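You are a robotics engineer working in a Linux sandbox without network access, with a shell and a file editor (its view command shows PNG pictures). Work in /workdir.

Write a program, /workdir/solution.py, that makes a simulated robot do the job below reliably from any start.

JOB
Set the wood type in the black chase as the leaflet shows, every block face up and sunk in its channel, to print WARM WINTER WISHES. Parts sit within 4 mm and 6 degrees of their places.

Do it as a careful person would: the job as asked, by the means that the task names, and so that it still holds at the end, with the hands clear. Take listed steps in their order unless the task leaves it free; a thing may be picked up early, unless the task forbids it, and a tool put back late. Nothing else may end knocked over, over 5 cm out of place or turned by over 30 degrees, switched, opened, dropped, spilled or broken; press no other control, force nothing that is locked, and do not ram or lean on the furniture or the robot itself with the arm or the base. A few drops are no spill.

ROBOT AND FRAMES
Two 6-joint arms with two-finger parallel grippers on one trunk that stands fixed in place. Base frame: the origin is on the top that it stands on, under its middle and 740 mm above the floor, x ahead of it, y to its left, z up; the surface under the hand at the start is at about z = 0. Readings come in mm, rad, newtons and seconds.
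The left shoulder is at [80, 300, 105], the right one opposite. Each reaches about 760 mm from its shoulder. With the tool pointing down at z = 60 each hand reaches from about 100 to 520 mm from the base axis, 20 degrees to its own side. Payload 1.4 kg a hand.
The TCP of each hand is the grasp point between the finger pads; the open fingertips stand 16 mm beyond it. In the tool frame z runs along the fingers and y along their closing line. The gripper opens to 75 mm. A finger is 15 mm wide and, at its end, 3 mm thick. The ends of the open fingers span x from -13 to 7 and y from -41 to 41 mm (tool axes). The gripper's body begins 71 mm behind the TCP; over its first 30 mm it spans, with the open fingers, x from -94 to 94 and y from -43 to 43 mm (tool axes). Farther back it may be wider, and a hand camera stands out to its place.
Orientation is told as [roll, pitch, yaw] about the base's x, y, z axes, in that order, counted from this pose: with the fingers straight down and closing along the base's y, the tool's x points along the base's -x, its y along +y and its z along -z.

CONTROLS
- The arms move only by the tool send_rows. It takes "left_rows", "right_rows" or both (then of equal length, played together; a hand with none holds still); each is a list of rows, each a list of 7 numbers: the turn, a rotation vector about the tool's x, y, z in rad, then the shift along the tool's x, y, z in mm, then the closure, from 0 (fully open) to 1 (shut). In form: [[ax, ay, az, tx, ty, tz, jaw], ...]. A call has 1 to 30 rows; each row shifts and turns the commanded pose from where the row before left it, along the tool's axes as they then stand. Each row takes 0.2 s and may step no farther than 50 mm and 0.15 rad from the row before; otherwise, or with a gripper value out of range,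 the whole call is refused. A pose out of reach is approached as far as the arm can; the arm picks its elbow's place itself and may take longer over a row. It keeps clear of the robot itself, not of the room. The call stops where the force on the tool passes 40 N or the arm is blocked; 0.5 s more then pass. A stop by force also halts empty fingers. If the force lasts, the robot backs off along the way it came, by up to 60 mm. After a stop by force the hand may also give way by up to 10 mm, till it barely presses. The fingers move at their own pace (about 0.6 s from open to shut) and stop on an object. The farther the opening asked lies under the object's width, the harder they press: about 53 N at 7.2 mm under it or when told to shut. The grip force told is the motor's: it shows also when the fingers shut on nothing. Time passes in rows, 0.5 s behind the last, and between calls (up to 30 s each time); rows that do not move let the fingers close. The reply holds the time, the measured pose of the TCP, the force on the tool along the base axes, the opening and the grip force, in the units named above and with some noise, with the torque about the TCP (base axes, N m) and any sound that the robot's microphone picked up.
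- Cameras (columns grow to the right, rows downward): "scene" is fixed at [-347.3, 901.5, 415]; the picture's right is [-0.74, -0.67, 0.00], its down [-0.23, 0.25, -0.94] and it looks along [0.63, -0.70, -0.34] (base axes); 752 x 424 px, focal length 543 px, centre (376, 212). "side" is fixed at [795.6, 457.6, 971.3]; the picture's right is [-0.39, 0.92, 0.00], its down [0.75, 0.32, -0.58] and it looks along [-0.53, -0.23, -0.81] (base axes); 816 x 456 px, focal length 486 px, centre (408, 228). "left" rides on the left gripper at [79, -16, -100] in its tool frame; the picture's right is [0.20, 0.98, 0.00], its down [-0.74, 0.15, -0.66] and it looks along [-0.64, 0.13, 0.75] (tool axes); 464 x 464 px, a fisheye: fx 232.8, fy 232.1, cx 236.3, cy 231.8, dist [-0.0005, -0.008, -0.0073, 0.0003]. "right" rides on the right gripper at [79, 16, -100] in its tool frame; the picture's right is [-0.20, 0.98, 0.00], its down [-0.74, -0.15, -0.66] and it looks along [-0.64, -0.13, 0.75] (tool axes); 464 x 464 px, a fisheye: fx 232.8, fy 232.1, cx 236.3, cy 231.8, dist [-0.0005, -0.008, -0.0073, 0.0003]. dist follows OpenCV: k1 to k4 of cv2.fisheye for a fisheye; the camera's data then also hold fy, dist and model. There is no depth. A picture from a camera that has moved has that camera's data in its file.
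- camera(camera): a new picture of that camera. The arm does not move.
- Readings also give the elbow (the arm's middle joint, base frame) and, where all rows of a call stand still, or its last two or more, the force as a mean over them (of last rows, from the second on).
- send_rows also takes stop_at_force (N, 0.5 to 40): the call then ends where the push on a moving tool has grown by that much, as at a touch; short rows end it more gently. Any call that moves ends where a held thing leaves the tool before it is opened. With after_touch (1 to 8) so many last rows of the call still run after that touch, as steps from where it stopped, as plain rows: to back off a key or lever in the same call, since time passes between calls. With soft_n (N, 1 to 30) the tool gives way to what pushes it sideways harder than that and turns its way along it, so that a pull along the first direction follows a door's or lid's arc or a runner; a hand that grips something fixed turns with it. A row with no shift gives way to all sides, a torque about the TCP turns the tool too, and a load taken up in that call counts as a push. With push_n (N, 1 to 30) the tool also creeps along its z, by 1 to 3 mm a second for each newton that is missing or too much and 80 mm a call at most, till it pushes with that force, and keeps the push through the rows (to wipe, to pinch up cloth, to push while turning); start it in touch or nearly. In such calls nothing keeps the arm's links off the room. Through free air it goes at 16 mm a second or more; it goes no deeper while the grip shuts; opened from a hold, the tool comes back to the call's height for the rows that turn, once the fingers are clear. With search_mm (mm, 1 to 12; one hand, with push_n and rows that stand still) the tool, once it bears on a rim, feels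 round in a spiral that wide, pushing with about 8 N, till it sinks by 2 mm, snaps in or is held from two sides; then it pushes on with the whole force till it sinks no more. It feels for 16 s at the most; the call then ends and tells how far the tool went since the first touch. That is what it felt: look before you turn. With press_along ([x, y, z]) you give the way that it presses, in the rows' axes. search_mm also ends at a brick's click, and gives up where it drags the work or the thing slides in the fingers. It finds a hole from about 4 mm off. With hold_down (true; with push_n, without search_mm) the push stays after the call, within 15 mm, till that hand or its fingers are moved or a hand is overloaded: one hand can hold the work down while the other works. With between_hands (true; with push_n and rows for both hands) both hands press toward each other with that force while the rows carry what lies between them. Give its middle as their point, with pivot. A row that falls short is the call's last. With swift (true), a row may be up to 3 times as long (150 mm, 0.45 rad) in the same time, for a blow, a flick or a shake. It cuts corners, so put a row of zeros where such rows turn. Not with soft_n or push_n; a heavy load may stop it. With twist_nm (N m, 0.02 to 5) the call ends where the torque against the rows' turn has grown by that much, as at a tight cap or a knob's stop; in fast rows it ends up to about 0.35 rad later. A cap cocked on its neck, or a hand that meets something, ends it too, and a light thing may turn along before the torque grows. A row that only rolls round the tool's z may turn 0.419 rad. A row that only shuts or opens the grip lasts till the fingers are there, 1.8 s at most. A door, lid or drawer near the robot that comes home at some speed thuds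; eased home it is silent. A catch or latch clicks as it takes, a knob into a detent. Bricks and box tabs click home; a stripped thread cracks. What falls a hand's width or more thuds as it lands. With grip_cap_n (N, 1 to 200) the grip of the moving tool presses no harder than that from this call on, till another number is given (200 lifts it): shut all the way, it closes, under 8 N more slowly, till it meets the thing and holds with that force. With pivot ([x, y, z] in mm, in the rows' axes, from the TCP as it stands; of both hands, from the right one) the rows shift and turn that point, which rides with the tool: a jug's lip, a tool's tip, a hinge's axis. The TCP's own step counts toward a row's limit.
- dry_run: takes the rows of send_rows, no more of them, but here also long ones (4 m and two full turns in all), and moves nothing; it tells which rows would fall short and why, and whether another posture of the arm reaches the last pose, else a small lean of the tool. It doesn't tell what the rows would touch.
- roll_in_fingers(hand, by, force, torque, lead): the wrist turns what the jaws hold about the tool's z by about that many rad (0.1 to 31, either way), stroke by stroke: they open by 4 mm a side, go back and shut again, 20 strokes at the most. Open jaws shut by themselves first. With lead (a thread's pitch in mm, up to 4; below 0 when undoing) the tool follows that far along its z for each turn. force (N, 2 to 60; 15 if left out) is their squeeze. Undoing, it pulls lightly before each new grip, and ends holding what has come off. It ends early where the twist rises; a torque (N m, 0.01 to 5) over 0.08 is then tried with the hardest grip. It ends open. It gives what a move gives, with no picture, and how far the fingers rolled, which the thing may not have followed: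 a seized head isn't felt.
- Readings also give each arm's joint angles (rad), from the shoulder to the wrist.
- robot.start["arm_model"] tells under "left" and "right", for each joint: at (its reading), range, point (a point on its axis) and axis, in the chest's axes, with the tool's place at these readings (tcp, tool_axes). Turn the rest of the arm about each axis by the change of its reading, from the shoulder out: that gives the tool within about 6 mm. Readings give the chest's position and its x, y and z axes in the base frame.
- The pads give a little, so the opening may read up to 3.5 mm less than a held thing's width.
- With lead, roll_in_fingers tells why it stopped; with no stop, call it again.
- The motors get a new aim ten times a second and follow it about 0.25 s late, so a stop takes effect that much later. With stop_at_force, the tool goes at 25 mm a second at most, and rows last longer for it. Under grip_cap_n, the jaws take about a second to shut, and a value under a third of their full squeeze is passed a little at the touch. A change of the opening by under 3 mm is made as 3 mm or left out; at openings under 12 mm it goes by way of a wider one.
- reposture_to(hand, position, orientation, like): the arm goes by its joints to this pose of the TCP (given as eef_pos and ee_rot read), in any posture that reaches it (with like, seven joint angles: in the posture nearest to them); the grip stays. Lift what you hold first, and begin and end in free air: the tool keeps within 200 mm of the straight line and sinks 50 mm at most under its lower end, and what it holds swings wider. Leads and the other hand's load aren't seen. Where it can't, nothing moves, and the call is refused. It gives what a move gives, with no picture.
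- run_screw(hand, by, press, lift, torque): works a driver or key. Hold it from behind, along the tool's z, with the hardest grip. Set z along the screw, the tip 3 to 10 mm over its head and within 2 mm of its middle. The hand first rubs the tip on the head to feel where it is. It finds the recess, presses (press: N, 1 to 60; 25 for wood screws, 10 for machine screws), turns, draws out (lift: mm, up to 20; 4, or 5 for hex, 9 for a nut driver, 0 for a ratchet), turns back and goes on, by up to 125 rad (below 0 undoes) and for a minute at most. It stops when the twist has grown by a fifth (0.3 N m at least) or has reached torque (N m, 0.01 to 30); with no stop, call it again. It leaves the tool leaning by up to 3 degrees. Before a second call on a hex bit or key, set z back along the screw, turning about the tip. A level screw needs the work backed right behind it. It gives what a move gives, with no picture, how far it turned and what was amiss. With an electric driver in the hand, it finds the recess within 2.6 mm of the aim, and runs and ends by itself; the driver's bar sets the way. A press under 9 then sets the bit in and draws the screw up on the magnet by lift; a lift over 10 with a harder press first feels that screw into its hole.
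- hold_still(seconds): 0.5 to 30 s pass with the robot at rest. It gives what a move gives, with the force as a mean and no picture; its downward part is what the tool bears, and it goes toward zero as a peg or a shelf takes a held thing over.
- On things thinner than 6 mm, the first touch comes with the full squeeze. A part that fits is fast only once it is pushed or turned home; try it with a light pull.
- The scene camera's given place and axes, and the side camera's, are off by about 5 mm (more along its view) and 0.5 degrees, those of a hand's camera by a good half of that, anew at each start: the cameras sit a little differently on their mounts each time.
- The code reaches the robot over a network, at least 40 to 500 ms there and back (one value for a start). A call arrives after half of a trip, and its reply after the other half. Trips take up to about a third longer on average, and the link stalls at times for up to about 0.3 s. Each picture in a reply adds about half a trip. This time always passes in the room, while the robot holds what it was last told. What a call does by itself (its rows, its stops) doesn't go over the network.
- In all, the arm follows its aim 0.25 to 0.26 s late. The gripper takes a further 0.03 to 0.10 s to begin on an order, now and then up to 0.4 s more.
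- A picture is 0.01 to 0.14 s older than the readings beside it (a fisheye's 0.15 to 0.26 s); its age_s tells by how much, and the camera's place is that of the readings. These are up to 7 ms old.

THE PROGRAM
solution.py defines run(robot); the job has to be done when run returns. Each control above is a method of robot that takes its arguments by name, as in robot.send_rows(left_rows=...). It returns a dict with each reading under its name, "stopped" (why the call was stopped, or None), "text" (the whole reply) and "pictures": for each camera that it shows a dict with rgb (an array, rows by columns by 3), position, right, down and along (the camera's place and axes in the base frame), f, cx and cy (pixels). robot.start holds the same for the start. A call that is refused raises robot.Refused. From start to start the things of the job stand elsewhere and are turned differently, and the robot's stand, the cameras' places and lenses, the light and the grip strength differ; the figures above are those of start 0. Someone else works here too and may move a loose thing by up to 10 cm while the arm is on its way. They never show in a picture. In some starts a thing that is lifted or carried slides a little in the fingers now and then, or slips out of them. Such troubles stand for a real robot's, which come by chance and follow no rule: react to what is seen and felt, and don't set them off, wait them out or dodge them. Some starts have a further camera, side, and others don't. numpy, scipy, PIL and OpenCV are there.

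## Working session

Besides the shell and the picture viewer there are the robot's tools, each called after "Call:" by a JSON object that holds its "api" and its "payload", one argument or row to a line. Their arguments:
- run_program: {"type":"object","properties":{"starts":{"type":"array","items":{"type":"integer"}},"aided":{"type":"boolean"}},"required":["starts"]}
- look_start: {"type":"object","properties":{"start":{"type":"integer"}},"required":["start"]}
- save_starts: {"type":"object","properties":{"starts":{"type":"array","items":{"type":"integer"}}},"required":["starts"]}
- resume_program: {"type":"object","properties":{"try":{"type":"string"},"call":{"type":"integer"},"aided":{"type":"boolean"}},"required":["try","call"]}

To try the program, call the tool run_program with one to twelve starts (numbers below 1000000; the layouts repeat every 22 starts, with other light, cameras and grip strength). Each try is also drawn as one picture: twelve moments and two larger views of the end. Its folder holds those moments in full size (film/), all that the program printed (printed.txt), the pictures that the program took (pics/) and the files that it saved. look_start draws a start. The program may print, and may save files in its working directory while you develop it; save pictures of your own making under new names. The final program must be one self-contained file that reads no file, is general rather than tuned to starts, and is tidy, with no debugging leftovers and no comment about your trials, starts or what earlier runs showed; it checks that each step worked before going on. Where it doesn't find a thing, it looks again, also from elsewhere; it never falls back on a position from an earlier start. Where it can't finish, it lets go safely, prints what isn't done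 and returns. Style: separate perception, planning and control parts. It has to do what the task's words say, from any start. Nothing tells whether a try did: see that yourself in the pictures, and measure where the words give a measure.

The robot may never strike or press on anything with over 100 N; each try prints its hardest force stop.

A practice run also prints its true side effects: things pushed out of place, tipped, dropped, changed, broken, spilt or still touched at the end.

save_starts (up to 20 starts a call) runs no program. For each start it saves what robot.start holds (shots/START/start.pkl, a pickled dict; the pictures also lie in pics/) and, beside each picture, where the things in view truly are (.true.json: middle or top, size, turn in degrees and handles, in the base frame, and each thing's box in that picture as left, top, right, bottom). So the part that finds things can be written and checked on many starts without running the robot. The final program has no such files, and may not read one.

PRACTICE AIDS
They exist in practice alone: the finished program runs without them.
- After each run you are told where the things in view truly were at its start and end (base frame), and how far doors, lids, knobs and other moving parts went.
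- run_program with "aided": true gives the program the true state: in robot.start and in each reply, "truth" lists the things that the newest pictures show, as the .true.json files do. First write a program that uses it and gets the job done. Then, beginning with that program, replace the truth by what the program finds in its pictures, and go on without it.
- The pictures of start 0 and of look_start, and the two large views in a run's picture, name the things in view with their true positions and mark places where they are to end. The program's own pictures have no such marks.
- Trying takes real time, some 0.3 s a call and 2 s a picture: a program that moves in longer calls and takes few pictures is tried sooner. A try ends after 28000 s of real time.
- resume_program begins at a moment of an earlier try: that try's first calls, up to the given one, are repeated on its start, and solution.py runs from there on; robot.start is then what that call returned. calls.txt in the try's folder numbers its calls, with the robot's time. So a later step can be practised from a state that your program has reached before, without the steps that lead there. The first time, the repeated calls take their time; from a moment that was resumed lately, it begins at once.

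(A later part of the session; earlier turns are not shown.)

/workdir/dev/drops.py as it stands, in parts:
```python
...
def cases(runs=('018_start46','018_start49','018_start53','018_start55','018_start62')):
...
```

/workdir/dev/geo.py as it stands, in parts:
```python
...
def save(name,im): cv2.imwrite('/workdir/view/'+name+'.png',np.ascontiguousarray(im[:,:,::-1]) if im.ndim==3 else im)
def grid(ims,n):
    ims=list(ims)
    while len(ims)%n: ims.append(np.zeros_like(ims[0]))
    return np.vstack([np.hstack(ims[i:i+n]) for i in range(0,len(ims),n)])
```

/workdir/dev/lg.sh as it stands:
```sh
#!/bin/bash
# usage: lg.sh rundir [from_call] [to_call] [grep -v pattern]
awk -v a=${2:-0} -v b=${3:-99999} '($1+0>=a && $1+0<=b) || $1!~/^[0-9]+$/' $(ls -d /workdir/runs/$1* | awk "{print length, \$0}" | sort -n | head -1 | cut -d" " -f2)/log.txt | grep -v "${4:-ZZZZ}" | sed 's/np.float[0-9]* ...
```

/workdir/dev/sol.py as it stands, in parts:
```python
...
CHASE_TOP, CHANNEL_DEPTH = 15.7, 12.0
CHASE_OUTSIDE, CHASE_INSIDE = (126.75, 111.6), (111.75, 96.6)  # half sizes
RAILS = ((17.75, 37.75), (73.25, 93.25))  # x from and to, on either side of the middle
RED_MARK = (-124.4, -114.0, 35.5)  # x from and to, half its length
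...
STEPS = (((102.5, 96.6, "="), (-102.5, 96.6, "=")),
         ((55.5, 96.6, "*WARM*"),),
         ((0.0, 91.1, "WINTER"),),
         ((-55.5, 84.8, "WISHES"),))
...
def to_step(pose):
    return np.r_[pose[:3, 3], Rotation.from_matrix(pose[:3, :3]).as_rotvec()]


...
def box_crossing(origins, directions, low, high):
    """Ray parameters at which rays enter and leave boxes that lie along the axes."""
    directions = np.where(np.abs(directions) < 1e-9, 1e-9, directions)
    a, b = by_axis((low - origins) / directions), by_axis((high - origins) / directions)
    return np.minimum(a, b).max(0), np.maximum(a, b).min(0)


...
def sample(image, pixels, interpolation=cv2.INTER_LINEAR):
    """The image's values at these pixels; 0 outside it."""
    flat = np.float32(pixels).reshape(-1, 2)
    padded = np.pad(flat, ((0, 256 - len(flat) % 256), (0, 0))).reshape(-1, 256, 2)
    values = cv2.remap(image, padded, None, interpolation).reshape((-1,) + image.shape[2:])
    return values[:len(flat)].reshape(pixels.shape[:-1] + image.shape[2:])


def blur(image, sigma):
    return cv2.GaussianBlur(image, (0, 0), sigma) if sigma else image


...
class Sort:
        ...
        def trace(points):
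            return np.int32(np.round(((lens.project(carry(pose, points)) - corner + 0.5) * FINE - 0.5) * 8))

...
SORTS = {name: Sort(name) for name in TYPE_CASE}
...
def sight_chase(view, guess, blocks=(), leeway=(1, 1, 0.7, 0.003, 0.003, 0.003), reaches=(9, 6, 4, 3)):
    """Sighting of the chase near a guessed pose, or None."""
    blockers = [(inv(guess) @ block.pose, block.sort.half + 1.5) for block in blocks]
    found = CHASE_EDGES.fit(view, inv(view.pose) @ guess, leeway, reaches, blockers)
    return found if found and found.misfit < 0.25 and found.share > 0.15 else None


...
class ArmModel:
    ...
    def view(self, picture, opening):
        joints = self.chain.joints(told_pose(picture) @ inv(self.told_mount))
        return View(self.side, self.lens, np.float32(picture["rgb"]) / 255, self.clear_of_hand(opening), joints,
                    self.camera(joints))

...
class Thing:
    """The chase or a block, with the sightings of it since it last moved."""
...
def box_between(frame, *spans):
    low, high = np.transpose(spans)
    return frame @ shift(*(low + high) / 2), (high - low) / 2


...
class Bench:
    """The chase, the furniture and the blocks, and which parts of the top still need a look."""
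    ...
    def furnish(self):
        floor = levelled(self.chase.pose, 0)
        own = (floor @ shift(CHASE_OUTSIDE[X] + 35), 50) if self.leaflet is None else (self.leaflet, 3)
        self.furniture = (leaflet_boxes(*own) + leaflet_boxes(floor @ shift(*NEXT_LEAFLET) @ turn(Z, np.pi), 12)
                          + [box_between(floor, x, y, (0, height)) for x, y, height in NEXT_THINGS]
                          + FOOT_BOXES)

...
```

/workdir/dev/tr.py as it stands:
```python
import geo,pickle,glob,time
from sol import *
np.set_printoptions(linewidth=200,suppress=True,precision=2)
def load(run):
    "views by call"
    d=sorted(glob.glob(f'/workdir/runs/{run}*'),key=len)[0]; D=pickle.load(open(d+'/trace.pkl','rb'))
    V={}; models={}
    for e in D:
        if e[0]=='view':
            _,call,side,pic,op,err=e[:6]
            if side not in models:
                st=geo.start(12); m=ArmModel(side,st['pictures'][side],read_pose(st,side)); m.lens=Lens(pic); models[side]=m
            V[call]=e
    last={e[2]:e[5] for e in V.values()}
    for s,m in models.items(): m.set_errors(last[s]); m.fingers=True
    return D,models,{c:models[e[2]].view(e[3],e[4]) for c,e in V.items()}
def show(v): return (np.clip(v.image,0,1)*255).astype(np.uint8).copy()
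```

View /workdir/view/a.png

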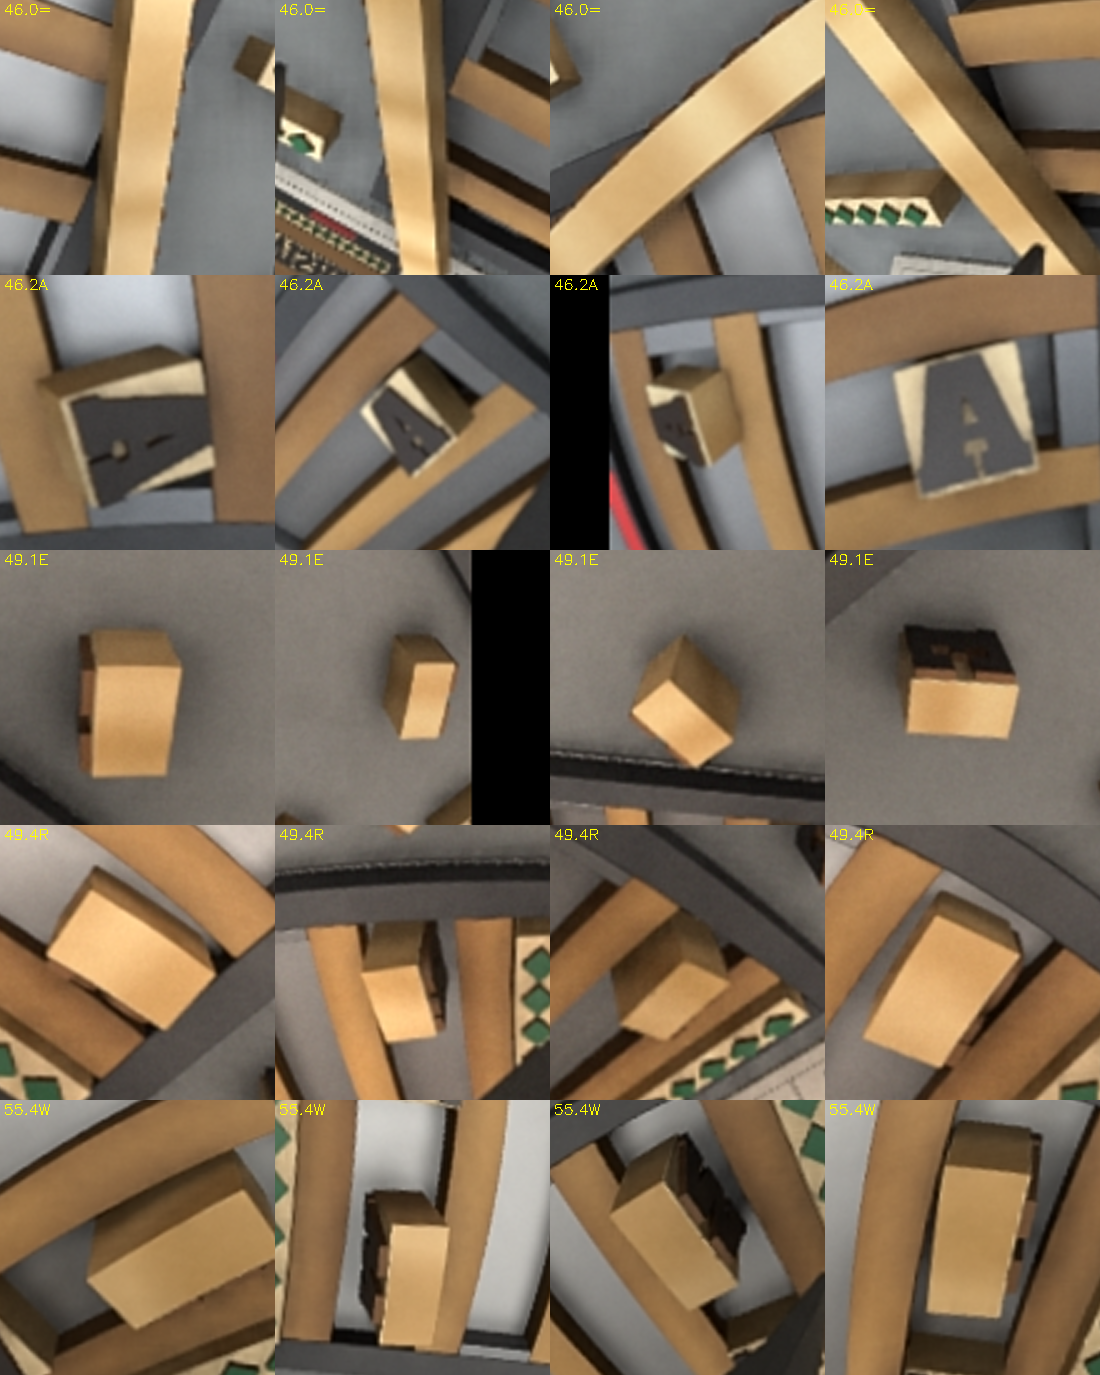

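```bash
cd /workdir/runs; for d in 01[0-9]_* 02*; do n=$(grep -c "PLAN" $d/log.txt 2>/dev/null); s=$(awk '/PLAN/{k++; nm=$4" "$5" "$6} /SETBACK/{printf "[#%d call %s %s: %s] ", k, $1, nm, substr($0, index($0,"Setback")+9, 32)}' $d/log.txt 2>/dev/null | cut -c1-260); echo "$d $n $s"; done; rm -f /workdir/dev/drops.pkl
```

```text
010_start1 8 [#3 call 94 near border ('left',: the block that was set cannot be] [#5 call 122 * of *WARM*: the block in the fingers cannot ] [#6 call 135 * of *WARM*: the block in the fingers cannot ] 
010_start12 7 [#4 call 149 * of *WARM*: the block does not sit right] [#5 call 171 * of *WARM*: the block that was set cannot be] [#7 call 183 * of *WARM*: the block in the fingers cannot ] 
010_start3 0 
010_start7 6 [#3 call 104 * of *WARM*: the block in the fingers cannot ] [#5 call 120 * of *WARM*: the block in the fingers cannot ] 
011_start22 9 [#9 call 181 * of *WARM*: the left arm stopped short: out ] 
011_start23 25 [#13 call 294 I of WINTER: the block does not sit in its pl] [#22 call 436 I of WISHES: the left arm stopped short: out ] [#23 call 443 I of WISHES: the right arm stopped short: out] [#24 call 448 I of WISHES: the left arm stopped short: out ] [#25 call 451 I 
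011_start25 13 [#1 call 58 far border ('right',: the fingers did not get down bes] [#11 call 199 * of *WARM*: the right arm stopped short: out] [#12 call 202 * of *WARM*: the right arm stopped short: out] [#13 call 235 * of *WARM*: the block does not go in] 
011_start26 36 [#10 call 211 M of *WARM*: the fingers did not get down bes] [#21 call 399 E of WINTER: the block in the fingers cannot ] 
011_start30 16 [#9 call 224 * of *WARM*: the block does not go in] [#10 call 258 * of *WARM*: the fingers did not get down bes] [#10 call 268 * of *WARM*: the fingers did not get down bes] [#10 call 278 * of *WARM*: the fingers did not get down bes] [#11 call 282 W of WINTER
011_start32 27 [#13 call 302 * of *WARM*: the fingers did not get down bes] [#16 call 373 I of WINTER: the block does not go in] [#17 call 404 I of WINTER: the block does not sit in its pl] [#19 call 415 I of WINTER: the fingers did not get down bes] [#20 call 426 I of WINTE
012_start22  
013_start22  
014_start32  
015_start26  
016_start26  
017_start24 38 [#1 call 62 far border ('right',: the fingers did not get down bes] [#17 call 440 E of WINTER: the block does not go in] 
017_start27 24 [#19 call 547 I of WISHES: the block does not go in] 
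017_start28 29 [#24 call 594 S of WISHES: the fingers did not get down bes] 
017_start29 10 [#5 call 168 W of *WARM*: the left arm stopped short: stop] [#6 call 204 W of *WARM*: the block does not go in] [#7 call 251 W of *WARM*: the block does not go in] [#8 call 297 W of *WARM*: the block does not go in] [#9 call 342 W of *WARM*: the block does not
017_start31 35 [#2 call 119 near border ('right',: the block does not go in] [#10 call 296 W of WINTER: 6.9 SETBACK <run_path>.Blocked: ] [#11 call 305 W of WINTER: the right arm stopped short: out] [#26 call 621 H of WISHES: 7.6 SETBACK <run_path>.Blocked: ] [#27 call 623 H
017_start33 32 [#10 call 269 W of WINTER: the fingers did not get down bes] [#16 call 516 T of WINTER: the block does not go in] [#30 call 830 E of WISHES: the block does not go in] 
017_start35 0 
017_start36 12 [#1 call 81 far border ('left',: the left arm stopped short: stop] [#2 call 94 far border ('right',: the fingers did not get down bes] [#4 call 128 far border ('left',: the left arm stopped short: stop] 
017_start37 25 [#23 call 584 E of WISHES: the block does not go in] 
017_start38 0 
017_start39 0 
017_start40 32 [#9 call 328 * of *WARM*: the block does not go in] [#25 call 707 S of WISHES: the block does not go in] 
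018_start46 0 [#0 call 93 : the right arm stopped short: sto] 
018_start49 3 
018_start50 8 
018_start53 2 [#2 call 274 near border ('right',: 5.6 SETBACK <run_path>.Blocked: ] 
018_start55 5 [#5 call 407 A of *WARM*: the fingers did not get down bes] 
018_start62 15 
019_start47 0 
020_start47 0 
021_start47 0 
022_start28 0 
```

```bash
cd /workdir/dev; grep -h "STOP" ../runs/01[0-9]_*/log.txt | grep -v "out of reach" | cut -c1-170 | head -20; W=150 ./lg.sh 017_start36 66 135 "study\|TEXT\|open\|anchor\|sight" | head -50
```

```text
 181  433.2 STOP None time_s: 433.2 left_eef_pos: [59.2, 42.7, 62.5] left_ee_rot: [-0.112, -0.018, -0.153] left_force: [2.0, -3.4, 1.0] left_ft_torque: [0.05, 0.0, -0.03]
 436  876.2 STOP None time_s: 876.2 left_eef_pos: [110.7, -170.0, 67.1] left_ee_rot: [-0.045, 0.016, -0.014] left_force: [-1.1, 6.3, -0.9] left_ft_torque: [-0.05, -0.04, 
 443  890.1 STOP None time_s: 890.1 left_eef_pos: [205.8, 356.1, 85.3] left_ee_rot: [0.007, 0.007, -0.396] left_force: [2.4, -1.2, 1.4] left_ft_torque: [-0.02, 0.03, 0.06
 448  901.9 STOP None time_s: 901.9 left_eef_pos: [114.4, -172.0, 64.6] left_ee_rot: [-0.047, 0.152, 0.011] left_force: [-0.1, 2.9, -0.2] left_ft_torque: [0.02, -0.04, -0
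 451  905.3 STOP None time_s: 905.3 left_eef_pos: [109.4, -173.3, 60.7] left_ee_rot: [-0.033, 0.073, 0.019] left_force: [1.6, -5.5, -0.4] left_ft_torque: [0.03, 0.09, -0.
 199  564.0 STOP None time_s: 564.0 left_eef_pos: [172.9, 193.6, 84.9] left_ee_rot: [-0.002, 0.007, 0.0] left_force: [0.7, -0.9, 0.9] left_ft_torque: [-0.1, -0.03, -0.01]
 202  571.8 STOP None time_s: 571.8 left_eef_pos: [172.9, 193.8, 84.9] left_ee_rot: [-0.002, 0.007, 0.0] left_force: [1.3, -1.5, 0.8] left_ft_torque: [-0.06, 0.0, 0.02] l
 238  646.2 STOP None time_s: 646.2 left_eef_pos: [172.4, 194.9, 84.7] left_ee_rot: [0.002, 0.007, 0.0] left_force: [1.1, -0.5, 0.2] left_ft_torque: [0.0, -0.03, 0.04] le
 241  650.2 STOP None time_s: 650.2 left_eef_pos: [172.4, 195.0, 84.7] left_ee_rot: [0.002, 0.007, 0.0] left_force: [0.5, -0.7, -0.5] left_ft_torque: [-0.02, 0.0, 0.04] l
 244  654.4 STOP None time_s: 654.4 left_eef_pos: [172.4, 195.0, 84.7] left_ee_rot: [0.002, 0.007, 0.0] left_force: [1.0, -1.0, 0.3] left_ft_torque: [-0.08, 0.0, 0.02] le
 247  658.5 STOP None time_s: 658.5 left_eef_pos: [172.4, 195.0, 84.7] left_ee_rot: [0.002, 0.007, 0.0] left_force: [0.5, 0.3, -0.2] left_ft_torque: [-0.03, 0.0, 0.0] lef
 282  687.5 STOP None time_s: 687.5 left_eef_pos: [198.1, 235.1, 84.4] left_ee_rot: [0.0, 0.005, -1.189] left_force: [0.2, -0.4, -0.5] left_ft_torque: [-0.04, 0.0, 0.0] l
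 285  692.5 STOP None time_s: 692.5 left_eef_pos: [198.1, 235.1, 84.5] left_ee_rot: [0.0, 0.005, -1.189] left_force: [0.0, 0.2, 0.7] left_ft_torque: [-0.01, -0.01, -0.04]
 291  704.8 STOP None time_s: 704.8 left_eef_pos: [198.0, 235.1, 84.5] left_ee_rot: [0.0, 0.007, -1.188] left_force: [-0.4, 0.6, 0.4] left_ft_torque: [-0.03, -0.01, 0.01]
 295  711.8 STOP None time_s: 711.8 left_eef_pos: [198.0, 235.0, 84.6] left_ee_rot: [0.0, 0.007, -1.188] left_force: [0.4, 0.0, -0.6] left_ft_torque: [-0.03, -0.03, -0.01
 168  295.8 STOP stopped in row 30 (left hand): the held thing left the tool; the commanded pose is now the measured one time_s: 295.8 left_eef_pos: [397.7, 175.9, 66.1] 
 305  527.6 STOP None time_s: 527.6 left_eef_pos: [206.5, 263.5, 82.7] left_ee_rot: [-0.009, 0.002, -1.005] left_force: [-0.3, -0.5, 0.5] left_ft_torque: [0.0, -0.05, 0.0
  81  152.9 STOP stopped in row 6 (left hand): the held thing left the tool; the commanded pose is now the measured one time_s: 152.9 left_eef_pos: [419.5, 460.3, 59.9] l
 128  218.4 STOP stopped in row 5 (left hand): the held thing left the tool; the commanded pose is now the measured one time_s: 218.4 left_eef_pos: [137.7, 41.8, 62.7] le
  93  167.8 STOP stopped in row 5 (right hand): the held thing left the tool; the commanded pose is now the measured one time_s: 167.8 left_eef_pos: [257.7, 300.8, 85.0] 
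 66 112.8 mv r 8 [245. 50. 155.] err [-2.4 -0.6 -1. ] [3 0 1 7 3 5] F [2.2, 3.5, 2.0] w 74.9 
 67 112.8 search_chase ((0.06), (0.9), '(346.0 219.9 14.3 | 0.4 -0.0 -0.1)')
 67 112.8 calib (346.0 219.7 15.7 | 0.0 0.0 -0.2) [([ -4, 3, 2, 1, -16, -1, -1, 16, -2, -57, -16, 14, 3, -3, 4, -2, -2, 3]), ([ 4, -3, 3, -5, 6, -14, 
 69 118.1 mv r 18 [338. 110. 134.] err [ 0.3 -0.5 0.6] [ 0 -5 6 -3 -4 2] F [-6.7, -9.9, -6.8] w 74.9 
 70 118.1 search_chase ((0.0), (0.8), '(344.0 218.1 14.6 | -0.3 -0.0 -0.1)')
 70 118.1 calib (345.4 219.1 15.7 | 0.0 0.0 -0.5) [([ -4, 3, 2, 1, -16, -3, -3, 16, -2, -57, -16, 14, 3, -3, 4, -2, -2, 3]), ([ 4, -3, 3, -3, 2, -13, 
 70 118.1 fingers ((0.0), ([-1.35, 1.35, -1.92, -0. , 0. , 0. ]))
 70 118.1 calib (344.8 218.1 15.7 | 0.0 0.0 -0.7) [([ -4, 4, 2, 1, -16, -5, -5, 16, -2, -57, -16, 14, 3, -3, 4, -2, -2, 3]), ([ 5, -4, 0, -3, 0, -12, 
 70 118.1 calib (344.7 218.7 15.7 | 0.0 0.0 -0.7) [([ -4, 4, 2, 1, -16, -5, -5, 16, -2, -56, -16, 15, 3, -3, 4, -2, -2, 3]), ([ 4, -4, 2, -5, -3, -12,
 70 118.1 block W True (290.9 409.4 11.5 | 0.0 0.0 -27.9) 3 [0.12 0.1 0.1 ]
 70 118.1 block T True (229.2 59.2 11.5 | 0.0 0.0 76.5) 5 [0.09 0.07 0.08 0.07 0.07]
 70 118.1 block R True (156.0 295.2 11.5 | 0.0 0.0 -114.2) 2 [0.07 0.09]
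 70 118.1 block E True (379.0 37.0 11.5 | 0.0 0.0 156.1) 3 [0.09 0.09 0.09]
 70 118.1 block = True (431.8 462.3 11.5 | 0.0 0.0 86.3) 2 [0.07 0.07]
 70 118.1 block * True (420.6 -203.3 11.5 | 0.0 0.0 16.2) 2 [0.09 0.1 ]
 70 118.1 block S True (411.6 -77.3 11.5 | 0.0 0.0 103.7) 2 [0.08 0.09]
 70 118.1 block A True (346.1 -203.1 11.5 | 0.0 0.0 -172.2) 1 [0.09]
 70 118.1 block * True (254.7 -138.5 11.5 | 0.0 0.0 69.1) 2 [0.07 0.07]
 70 118.1 block N True (227.7 -64.3 11.5 | 0.0 0.0 -13.1) 1 [0.09]
 70 118.1 block I True (141.5 -111.7 11.5 | 0.0 0.0 -103.7) 3 [0.1 0.07 0.06]
 70 118.1 block W True (149.4 684.9 11.5 | 0.0 0.0 -32.6) 2 [0.08 0.08]
 70 118.1 block S True (391.4 632.1 11.5 | 0.0 0.0 72.8) 2 [0.12 0.09]
 70 118.1 block R True (353.3 543.8 11.5 | 0.0 0.0 141.5) 2 [0.1 0.09]
 70 118.1 block H True (224.6 605.7 11.5 | 0.0 0.0 -123.5) 2 [0.09 0.09]
 70 118.1 block I True (531.4 615.2 11.5 | 0.0 0.0 147.5) 1 [0.09]
 70 118.1 block = True (520.1 -102.7 11.5 | 0.0 0.0 -52.4) 1 [0.08]
 70 118.1 block W True (454.3 36.4 11.5 | 0.0 0.0 -140.2) 1 [0.09]
 70 118.1 block M True (76.0 480.9 11.5 | 0.0 0.0 135.0) 1 [0.11]
 70 118.1 block E True (195.3 488.9 11.5 | 0.0 0.0 22.9) 1 [0.11]
 70 118.1 PLAN far border ('left', 'set', (0.2), '(431.8 462.3 11.5 | 0.0 0.0 86.3)', '->', '(447.2 217.4 15.2 | 0.0 0.0 89.3)', 'grip', '(1.0 0.0 15.
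 72 141.2 mv r 18 [ 203. -353. 85.] err [-1.5 0. 0.6] [-2 -6 2 4 0 -2] F [3.3, -0.2, 1.0] w 74.9 
 74 146.0 mv l 19 [430. 463. 58.] err [-1.9 -0.5 2.4] [ 1 -5 -2 11 0 -1] F [-3.4, -2.2, -0.7] w 74.9 
 78 149.6 mv l 5 [430. 464. 28.] err [ 0.4 -0.5 -0.1] [-2 3 -4 4 1 -6] F [-0.5, -0.4, 2.6] w 35.0 
 81 152.9 STOP stopped in row 6 (left hand): the held thing left the tool; the commanded pose is now the measured one time_s: 152.9 left_eef_pos: [419
 81 152.9 SETBACK <run_path>.Setback: the left arm stopped short: stopped in row 6 (left hand): the held thing left the tool; the commanded pose is no
 82 154.1 mv l 2 [429. 464. 64.] err [-0.7 -1. -3.4] [-1 2 10 -7 0 -1] F [-1.5, -1.4, -0.7] w 0.0 T
 83 154.9 LOSE = (430.0 463.9 50.2 | 0.9 0.4 86.5)
 84 156.3 PLAN far border ('right', 'regrip', (5.7), '(520.1 -102.7 11.5 | 0.0 0.0 -52.4)', '->', '(132.3 32.5 11.5 | 0.0 0.0 -75.0)', 'grip', '(-2.6 
 86 162.4 mv l 19 [219. 358. 85.] err [ 2.2 -0.3 -0.8] [-2 4 0 -9 -1 -4] F [3.0, 0.4, 0.6] w 74.9 
 88 167.3 mv r 19 [ 517. -104. 52.] err [-1. -3.1 -4. ] [-7 0 15 -5 7 2] F [-6.7, -5.3, -2.0] w 74.9 
 92 170.8 mv r 4 [ 514. -105. 18.] err [-1.5 -4.7 -7.4] [-7 16 -2 9 3 5] F [6.7, 4.0, 0.9] w 35.0 
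 93 171.8 mv r 1 [ 514. -103. 23.] err [-2. -4.9 -5.6] [-6 4 15 -1 0 4] F [6.2, 4.4, -0.6] w 35.0 T
 94 172.8 mv r 1 [ 518. -100. 32.] err [ 1.2 -2.5 3.2] [ -5 1 -15 14 -1 3] F [-3.9, -2.0, -1.7] w 35.0 T
 94 172.8 SETBACK <run_path>.Setback: the fingers did not get down beside the block
 95 174.4 mv r 4 [518. -99. 54.] err [-0.2 0.5 -2.2] [ 1 9 -7 4 -1 0] F [-6.5, -5.8, -1.6] w 35.0 T
 97 176.3 PLAN far border ('right', 'regrip', (6.0), '(517.4 -102.4 10.2 | 0.0 0.0 -51.7)', '->', '(132.3 32.5 11.5 | 0.0 0.0 -75.0)', 'grip', '(22.4 
 99 180.3 mv r 4 [ 530. -119. 57.] err [-0.8 0.6 1.1] [ 2 -1 -3 5 -1 2] F [-4.8, -2.3, -2.0] w 74.9 
 103 184.4 mv r 5 [ 532. -122. 28.] err [-0.1 0.8 3.4] [ 2 -12 10 -7 -1 3] F [5.5, 3.4, -0.2] w 35.0 
 104 185.4 mv r 1 [ 533. -122. 28.] err [0.7 0.6 4.7] [ 1 -9 -2 1 -2 3] F [-1.5, -0.3, 0.8] w 35.0 T
 105 186.4 mv r 1 [ 532. -122. 20.] err [-0.4 0.4 -2.6] [ 1 -3 17 -15 -1 -2] F [-10.7, -5.5, -1.0] w 35.0 T
```

```bash
cd /workdir/dev; cat > w2.py <<'EOF'
from tr import *
for run,nm,c0 in (('017_start36','border',60),('018_start46','border',80),('017_start29','letter W',150)):
    D=pickle.load(open(f'/workdir/runs/{run}/trace.pkl','rb')); seen=[]
    for e in D:
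        if e[0]=='view' and c0<e[1]<c0+130:
            for t in e[6] or []:
                if nm in t['name']:
                    k=(t['name'][-8:],[round(x) for x in t['centre']],t['yaw'],t['tilt'])
                    if k not in seen: seen.append(k); print(run,e[1],*k)
EOF
python3 w2.py
```

```text
017_start36 61 er block [419, 464, 12] -93.0 0
017_start36 61 er block [515, -97, 12] -51.0 0
017_start36 89 er block [403, 466, 8] -92.0 90
017_start36 111 er block [129, 34, 48] -75.0 0
017_start36 122 er block [128, 32, 12] -75.0 0
017_start36 134 er block [126, 31, 12] -76.0 0
018_start46 83 er block [399, -180, 24] 20.0 90
018_start46 83 er block [442, -314, 12] -88.0 0
018_start46 101 er block [441, -314, 12] -89.0 0
```

```bash
cd /workdir/dev; cat > hunt0.py <<'EOF'
from drops import *
TABLE,FLOOR,FRAME,MARK,RAIL,RAILSIDE,SHOULD,INK,SIDE,OTHERS=range(10)
def chase_solids():
    (x1,y1),(x0,y0),z=CHASE_OUTSIDE,CHASE_INSIDE,(-CHASE_TOP,0)
    parts=[(FLOOR,(-x1,x1),(-y1,y1),(-CHASE_TOP,-CHANNEL_DEPTH))]
    for s in (1,-1):
        parts+=[(FRAME,sorted((s*x0,s*x1)),(-y1,y1),z),(FRAME,(-x1,x1),sorted((s*y0,s*y1)),z)]
        parts+=[(RAIL,sorted((s*a,s*b)),(-y0,y0),z) for a,b in RAILS]
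        parts+=[(RAIL,(x-18,x+18),sorted((s*e,s*y0)),z) for step in STEPS for x,e,_ in step if e<y0]
    return [(k,*box_between(np.eye(4),*sp)) for k,*sp in parts]+[(MARK,*box_between(np.eye(4),RED_MARK[:2],(-RED_MARK[2],RED_MARK[2]),(-1,0.2)))]
def ink_map(sort):
    m=np.zeros(np.int32(sort.half[1::-1]*8),np.float32); cv2.fillPoly(m,[np.int32((o+sort.half[:2])*4) for o in sort.outlines],1); return m
def cast(view,bench):
    eye,rays=view.pose[:3,3],view.lens.rays@view.pose[:3,:3].T
    depth=np.where(rays[...,Z]<-0.05,eye[Z]/-np.minimum(rays[...,Z],-0.05),1e4); label=np.where(depth<1e4,TABLE,OTHERS)
    solids=[(k,bench.chase.pose@p,h) for k,p,h in chase_solids()]+[(b.sort,*b.box) for b in bench.blocks]+[(OTHERS,*b) for b in bench.furniture]
    for k,pose,half in solids:
        to=pose[:3,3]-eye; near=rays@to>np.sqrt(max(to@to-half@half,0)) if to@to>half@half else np.ones(depth.shape,bool)
        o,d=inv(pose)[:3]@np.r_[eye,1],rays[near]@pose[:3,:3]
        enter,leave=box_crossing(o,d,-half,half); hit=(enter<leave)&(enter>0)&(enter<depth[near])
        p=(o+d*enter[:,None])[hit]; top=p[:,Z]>half[Z]-0.01; near[near]=hit; depth[near]=enter[hit]
        if not hit.any(): continue
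        if isinstance(k,Sort): label[near]=np.where(top,np.where(sample(ink_map(k),(p+half)[:,:2]*4)>0.5,INK,SHOULD),SIDE)
        else: label[near]=np.where(top,k,RAILSIDE if k==RAIL else k)
    return depth,label
def bench_of(c):
    class S: pose=c['chase']
    b=Bench(S); b.leaflet=c['leaflet']; b.furnish(); b.blocks=[Thing(p,SORTS[n]) for n,p in c['known']]
    for v in c['views']:
        f=sight_chase(v,b.chase.pose,b.blocks)
        v.reg=None
        if f and f.share>0.4: v.reg=to_step(inv(b.chase.pose)@f.pose); v.pose=b.chase.pose@inv(f.relative)
    return b
PAL=np.uint8([(110,110,110),(180,180,200),(40,40,40),(220,40,40),(170,110,50),(80,50,20),(240,220,170),(20,20,60),(120,90,40),(0,0,0)])
if __name__=='__main__':
    ims=[]
    for c in cases(('018_start62','018_start49')):
        if c['id'] in ('62.0','49.4','49.1'):
            b=bench_of(c)
            for v in c['views'][:2]:
                t=time.time(); d,l=cast(v,b); print(c['id'],v.reg,round(time.time()-t,2))
                im=show(v); e=cv2.morphologyEx(np.uint8(l),cv2.MORPH_GRADIENT,np.ones((2,2)))>0; im2=im.copy(); im2[e]=(0,255,255)
                if v is c['views'][0]: ims+=[im,PAL[l]*np.uint8(v.clear)[...,None],im2]
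                for k in range(9):
                    m=cv2.erode(np.uint8((l==k)&(v.clear>0)),np.ones((3,3)))>0
                    if m.sum()>50: q=v.image[m]; print('    ',k,m.sum(),np.median(q,0),np.percentile(q.sum(1)/3,[5,95]))
    geo.save('a',geo.grid(ims,3))
EOF
python3 hunt0.py
```

```text
62.0 None 0.23
     0 34847 [0.48 0.47 0.44] [0.38 0.54]
     2 2727 [0.25 0.24 0.23] [0.19 0.28]
     4 6075 [0.55 0.41 0.26] [0.27 0.46]
     6 3583 [0.68 0.59 0.44] [0.15 0.76]
     7 6638 [0.27 0.25 0.22] [0.14 0.42]
     8 2606 [0.3  0.21 0.13] [0.15 0.42]
62.0 None 0.18
     0 18364 [0.51 0.51 0.47] [0.2  0.59]
     1 143 [0.59 0.58 0.55] [0.12 0.6 ]
     2 2231 [0.29 0.28 0.27] [0.14 0.34]
     4 1518 [0.47 0.36 0.25] [0.12 0.52]
     6 797 [0.51 0.44 0.29] [0.2  0.74]
     7 1479 [0.34 0.31 0.28] [0.25 0.75]
     8 716 [0.51 0.44 0.33] [0.1  0.77]
49.1 [ 3.48 -0.7   0.24 -0.   -0.   -0.  ] 0.16
     0 60120 [0.51 0.48 0.44] [0.18 0.54]
     1 7784 [0.46 0.42 0.39] [0.3  0.55]
     2 5019 [0.27 0.24 0.23] [0.09 0.33]
     4 6490 [0.72 0.52 0.32] [0.37 0.56]
     5 651 [0.18 0.13 0.07] [0.1  0.18]
     6 115 [0.66 0.56 0.42] [0.25 0.67]
     7 148 [0.24 0.27 0.18] [0.19 0.28]
     8 786 [0.4  0.29 0.17] [0.21 0.53]
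49.1 None 0.13
     0 73871 [0.48 0.45 0.42] [0.17 0.54]
     2 693 [0.35 0.32 0.3 ] [0.17 0.34]
     6 174 [0.58 0.48 0.34] [0.27 0.74]
     7 858 [0.34 0.3  0.27] [0.24 0.52]
     8 696 [0.32 0.25 0.16] [0.17 0.35]
49.4 None 0.17
     0 30881 [0.54 0.51 0.47] [0.29 0.57]
     1 8402 [0.77 0.7  0.63] [0.35 0.79]
     2 4252 [0.34 0.31 0.29] [0.22 0.67]
     4 8599 [0.69 0.49 0.31] [0.15 0.63]
     5 649 [0.62 0.58 0.52] [0.22 0.76]
     6 1866 [0.6  0.51 0.35] [0.26 0.84]
     7 987 [0.32 0.43 0.29] [0.2  0.79]
     8 1499 [0.55 0.39 0.24] [0.2  0.48]
49.4 None 0.15
     0 54546 [0.54 0.51 0.47] [0.18 0.59]
     1 3906 [0.51 0.45 0.41] [0.14 0.76]
     2 3576 [0.29 0.27 0.25] [0.1  0.36]
     4 3227 [0.77 0.56 0.36] [0.38 0.62]
     5 310 [0.6  0.44 0.28] [0.12 0.58]
     6 319 [0.54 0.41 0.28] [0.2  0.85]
     7 588 [0.27 0.22 0.2 ] [0.17 0.54]
     8 648 [0.43 0.33 0.21] [0.21 0.48]
```

View /workdir/view/a.png

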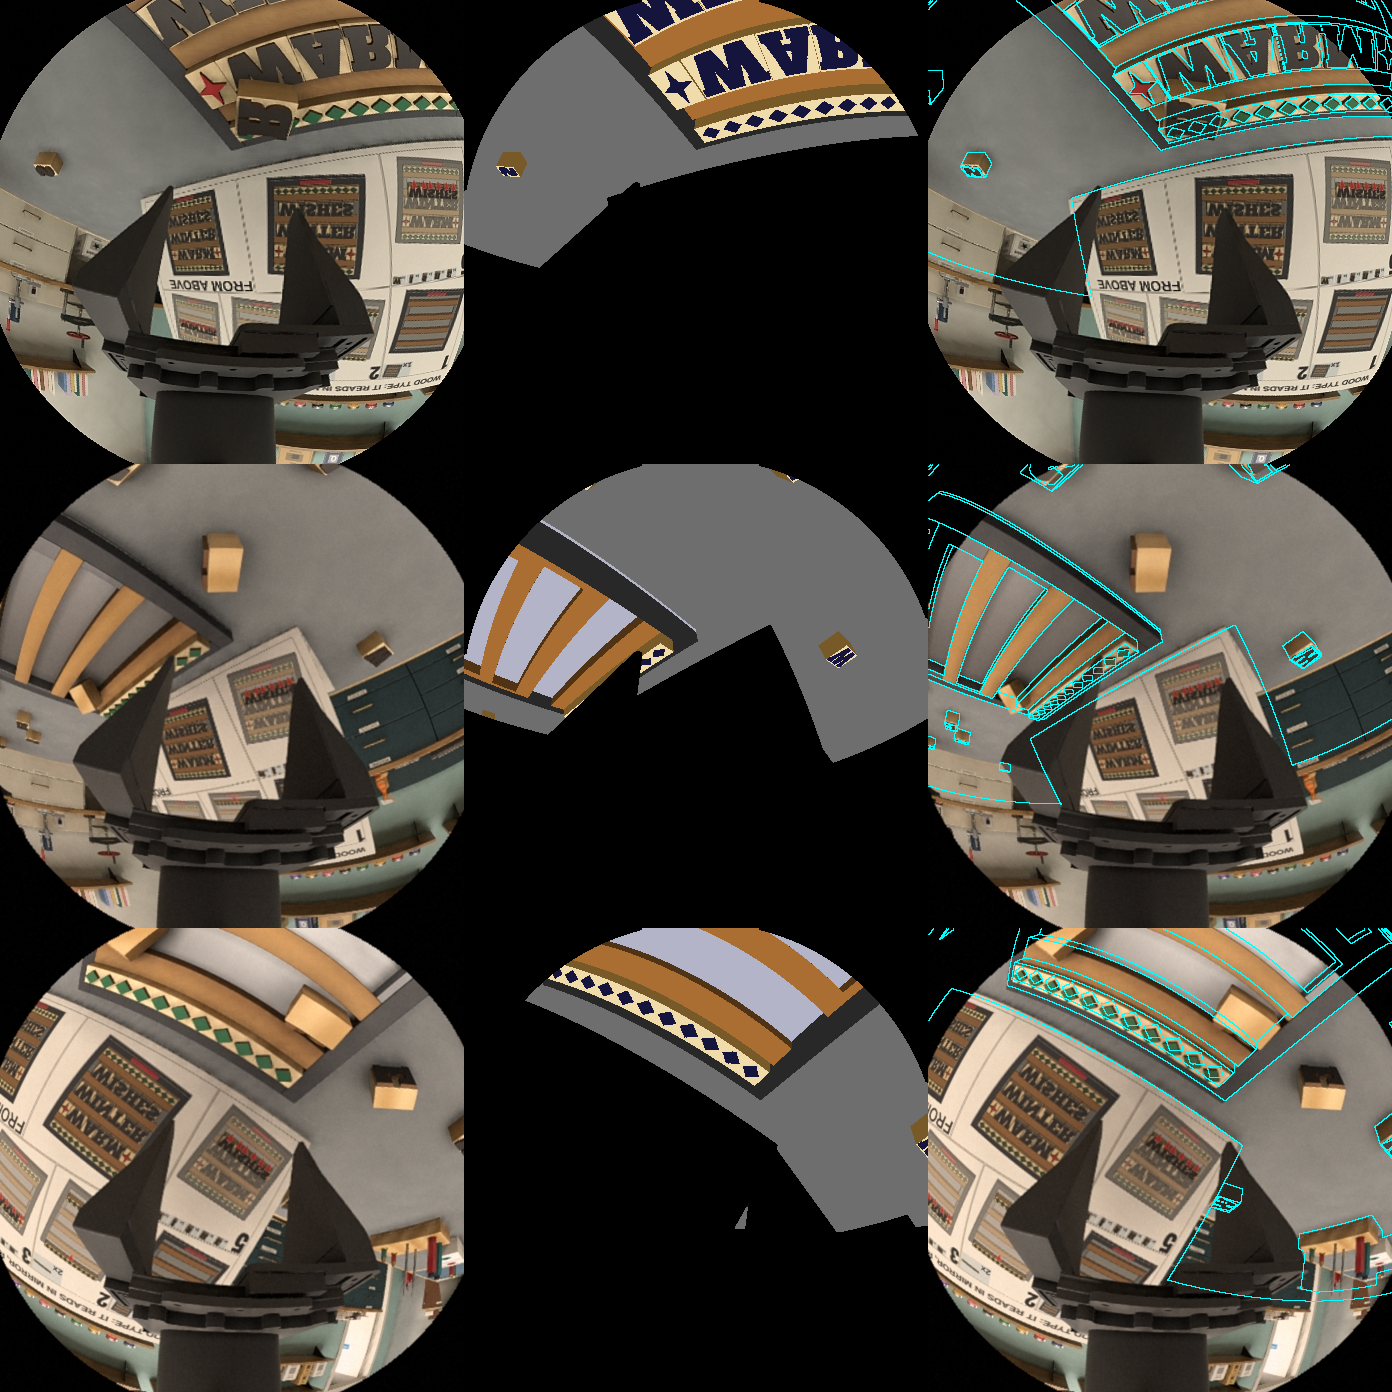

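```bash
cd /workdir/dev; sed -i 's/parts+=\[(RAIL,(x-18,x+18)/parts+=[(FRAME,(x-17.7,x+17.7)/; s/if f and f.share>0.4:/if f:/' hunt0.py; cat > hunt1.py <<'EOF'
from hunt0 import *
A=np.array([[1/3,1,0.5],[1/3,0,-1],[1/3,-1,0.5]],np.float32)
R={k:[] for k in range(9)}; regs=[]
for c in cases():
    b=bench_of(c)
    for v in c['views']:
        regs.append(v.reg if v.reg is not None else np.full(6,np.nan))
        d,l=cast(v,b); F=np.log(blur(v.image,0.6)+0.03)@A
        near=(d<330)&(v.clear>0); t=near&(l==TABLE)
        if t.sum()<500: continue
        F=F-np.median(F[t],0)
        if v.reg is None: continue
        for k in range(9):
            m=cv2.erode(np.uint8((l==k)&near),np.ones((4,4)))>0
            if m.sum()>30: R[k].append(np.r_[np.percentile(F[m][:,0],[10,50,90]),np.median(F[m][:,1:],0)])
for k,n in enumerate('TABLE FLOOR FRAME MARK RAIL RAILSIDE SHOULD INK SIDE'.split()):
    r=np.array(R[k]); print(n,len(r),np.percentile(r,10,0),np.median(r,0),np.percentile(r,90,0))
regs=np.array(regs); print(np.isnan(regs[:,0]).mean(),np.nanstd(regs,0))
EOF
python3 hunt1.py
```

```text
TABLE 112 [-0.27 -0.    0.05 -0.   -0.  ] [-0.18  0.    0.09 -0.   -0.  ] [-0.11  0.01  0.17  0.    0.  ]
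FLOOR 109 [-1.   -0.26 -0.11  0.    0.01] [-0.53 -0.01  0.27  0.02  0.01] [0.   0.34 0.53 0.06 0.01]
FRAME 111 [-1.41 -0.62 -0.4  -0.    0.01] [-0.75 -0.45 -0.29  0.    0.02] [-0.54 -0.33  0.11  0.01  0.02]
MARK 45 [-0.4  -0.33 -0.3   0.8   0.41] [-0.2  -0.15 -0.13  0.96  0.49] [-0.02  0.01  0.03  1.09  0.56]
RAIL 110 [-0.41 -0.16 -0.04  0.59 -0.06] [-0.24 -0.03  0.1   0.64 -0.05] [-0.08  0.07  0.17  0.67 -0.04]
RAILSIDE 96 [-1.71 -1.43 -1.17  0.65 -0.08] [-1.49 -1.23 -0.56  0.74 -0.06] [-1.25 -1.07  0.19  0.8  -0.03]
SHOULD 96 [-0.5   0.11  0.31  0.3  -0.05] [-0.05  0.31  0.45  0.33 -0.04] [ 0.31  0.43  0.53  0.35 -0.04]
INK 100 [-0.83 -0.74 -0.51 -0.15 -0.35] [-0.66 -0.46 -0.25  0.09  0.02] [-0.35 -0.24 -0.08  0.14  0.02]
SIDE 101 [-1.08 -0.79 -0.37  0.54 -0.08] [-0.84 -0.56 -0.1   0.59 -0.07] [-0.67 -0.42  0.19  0.69 -0.06]
0.3 [1.49 1.26 0.78 0.   0.   0.  ]
```

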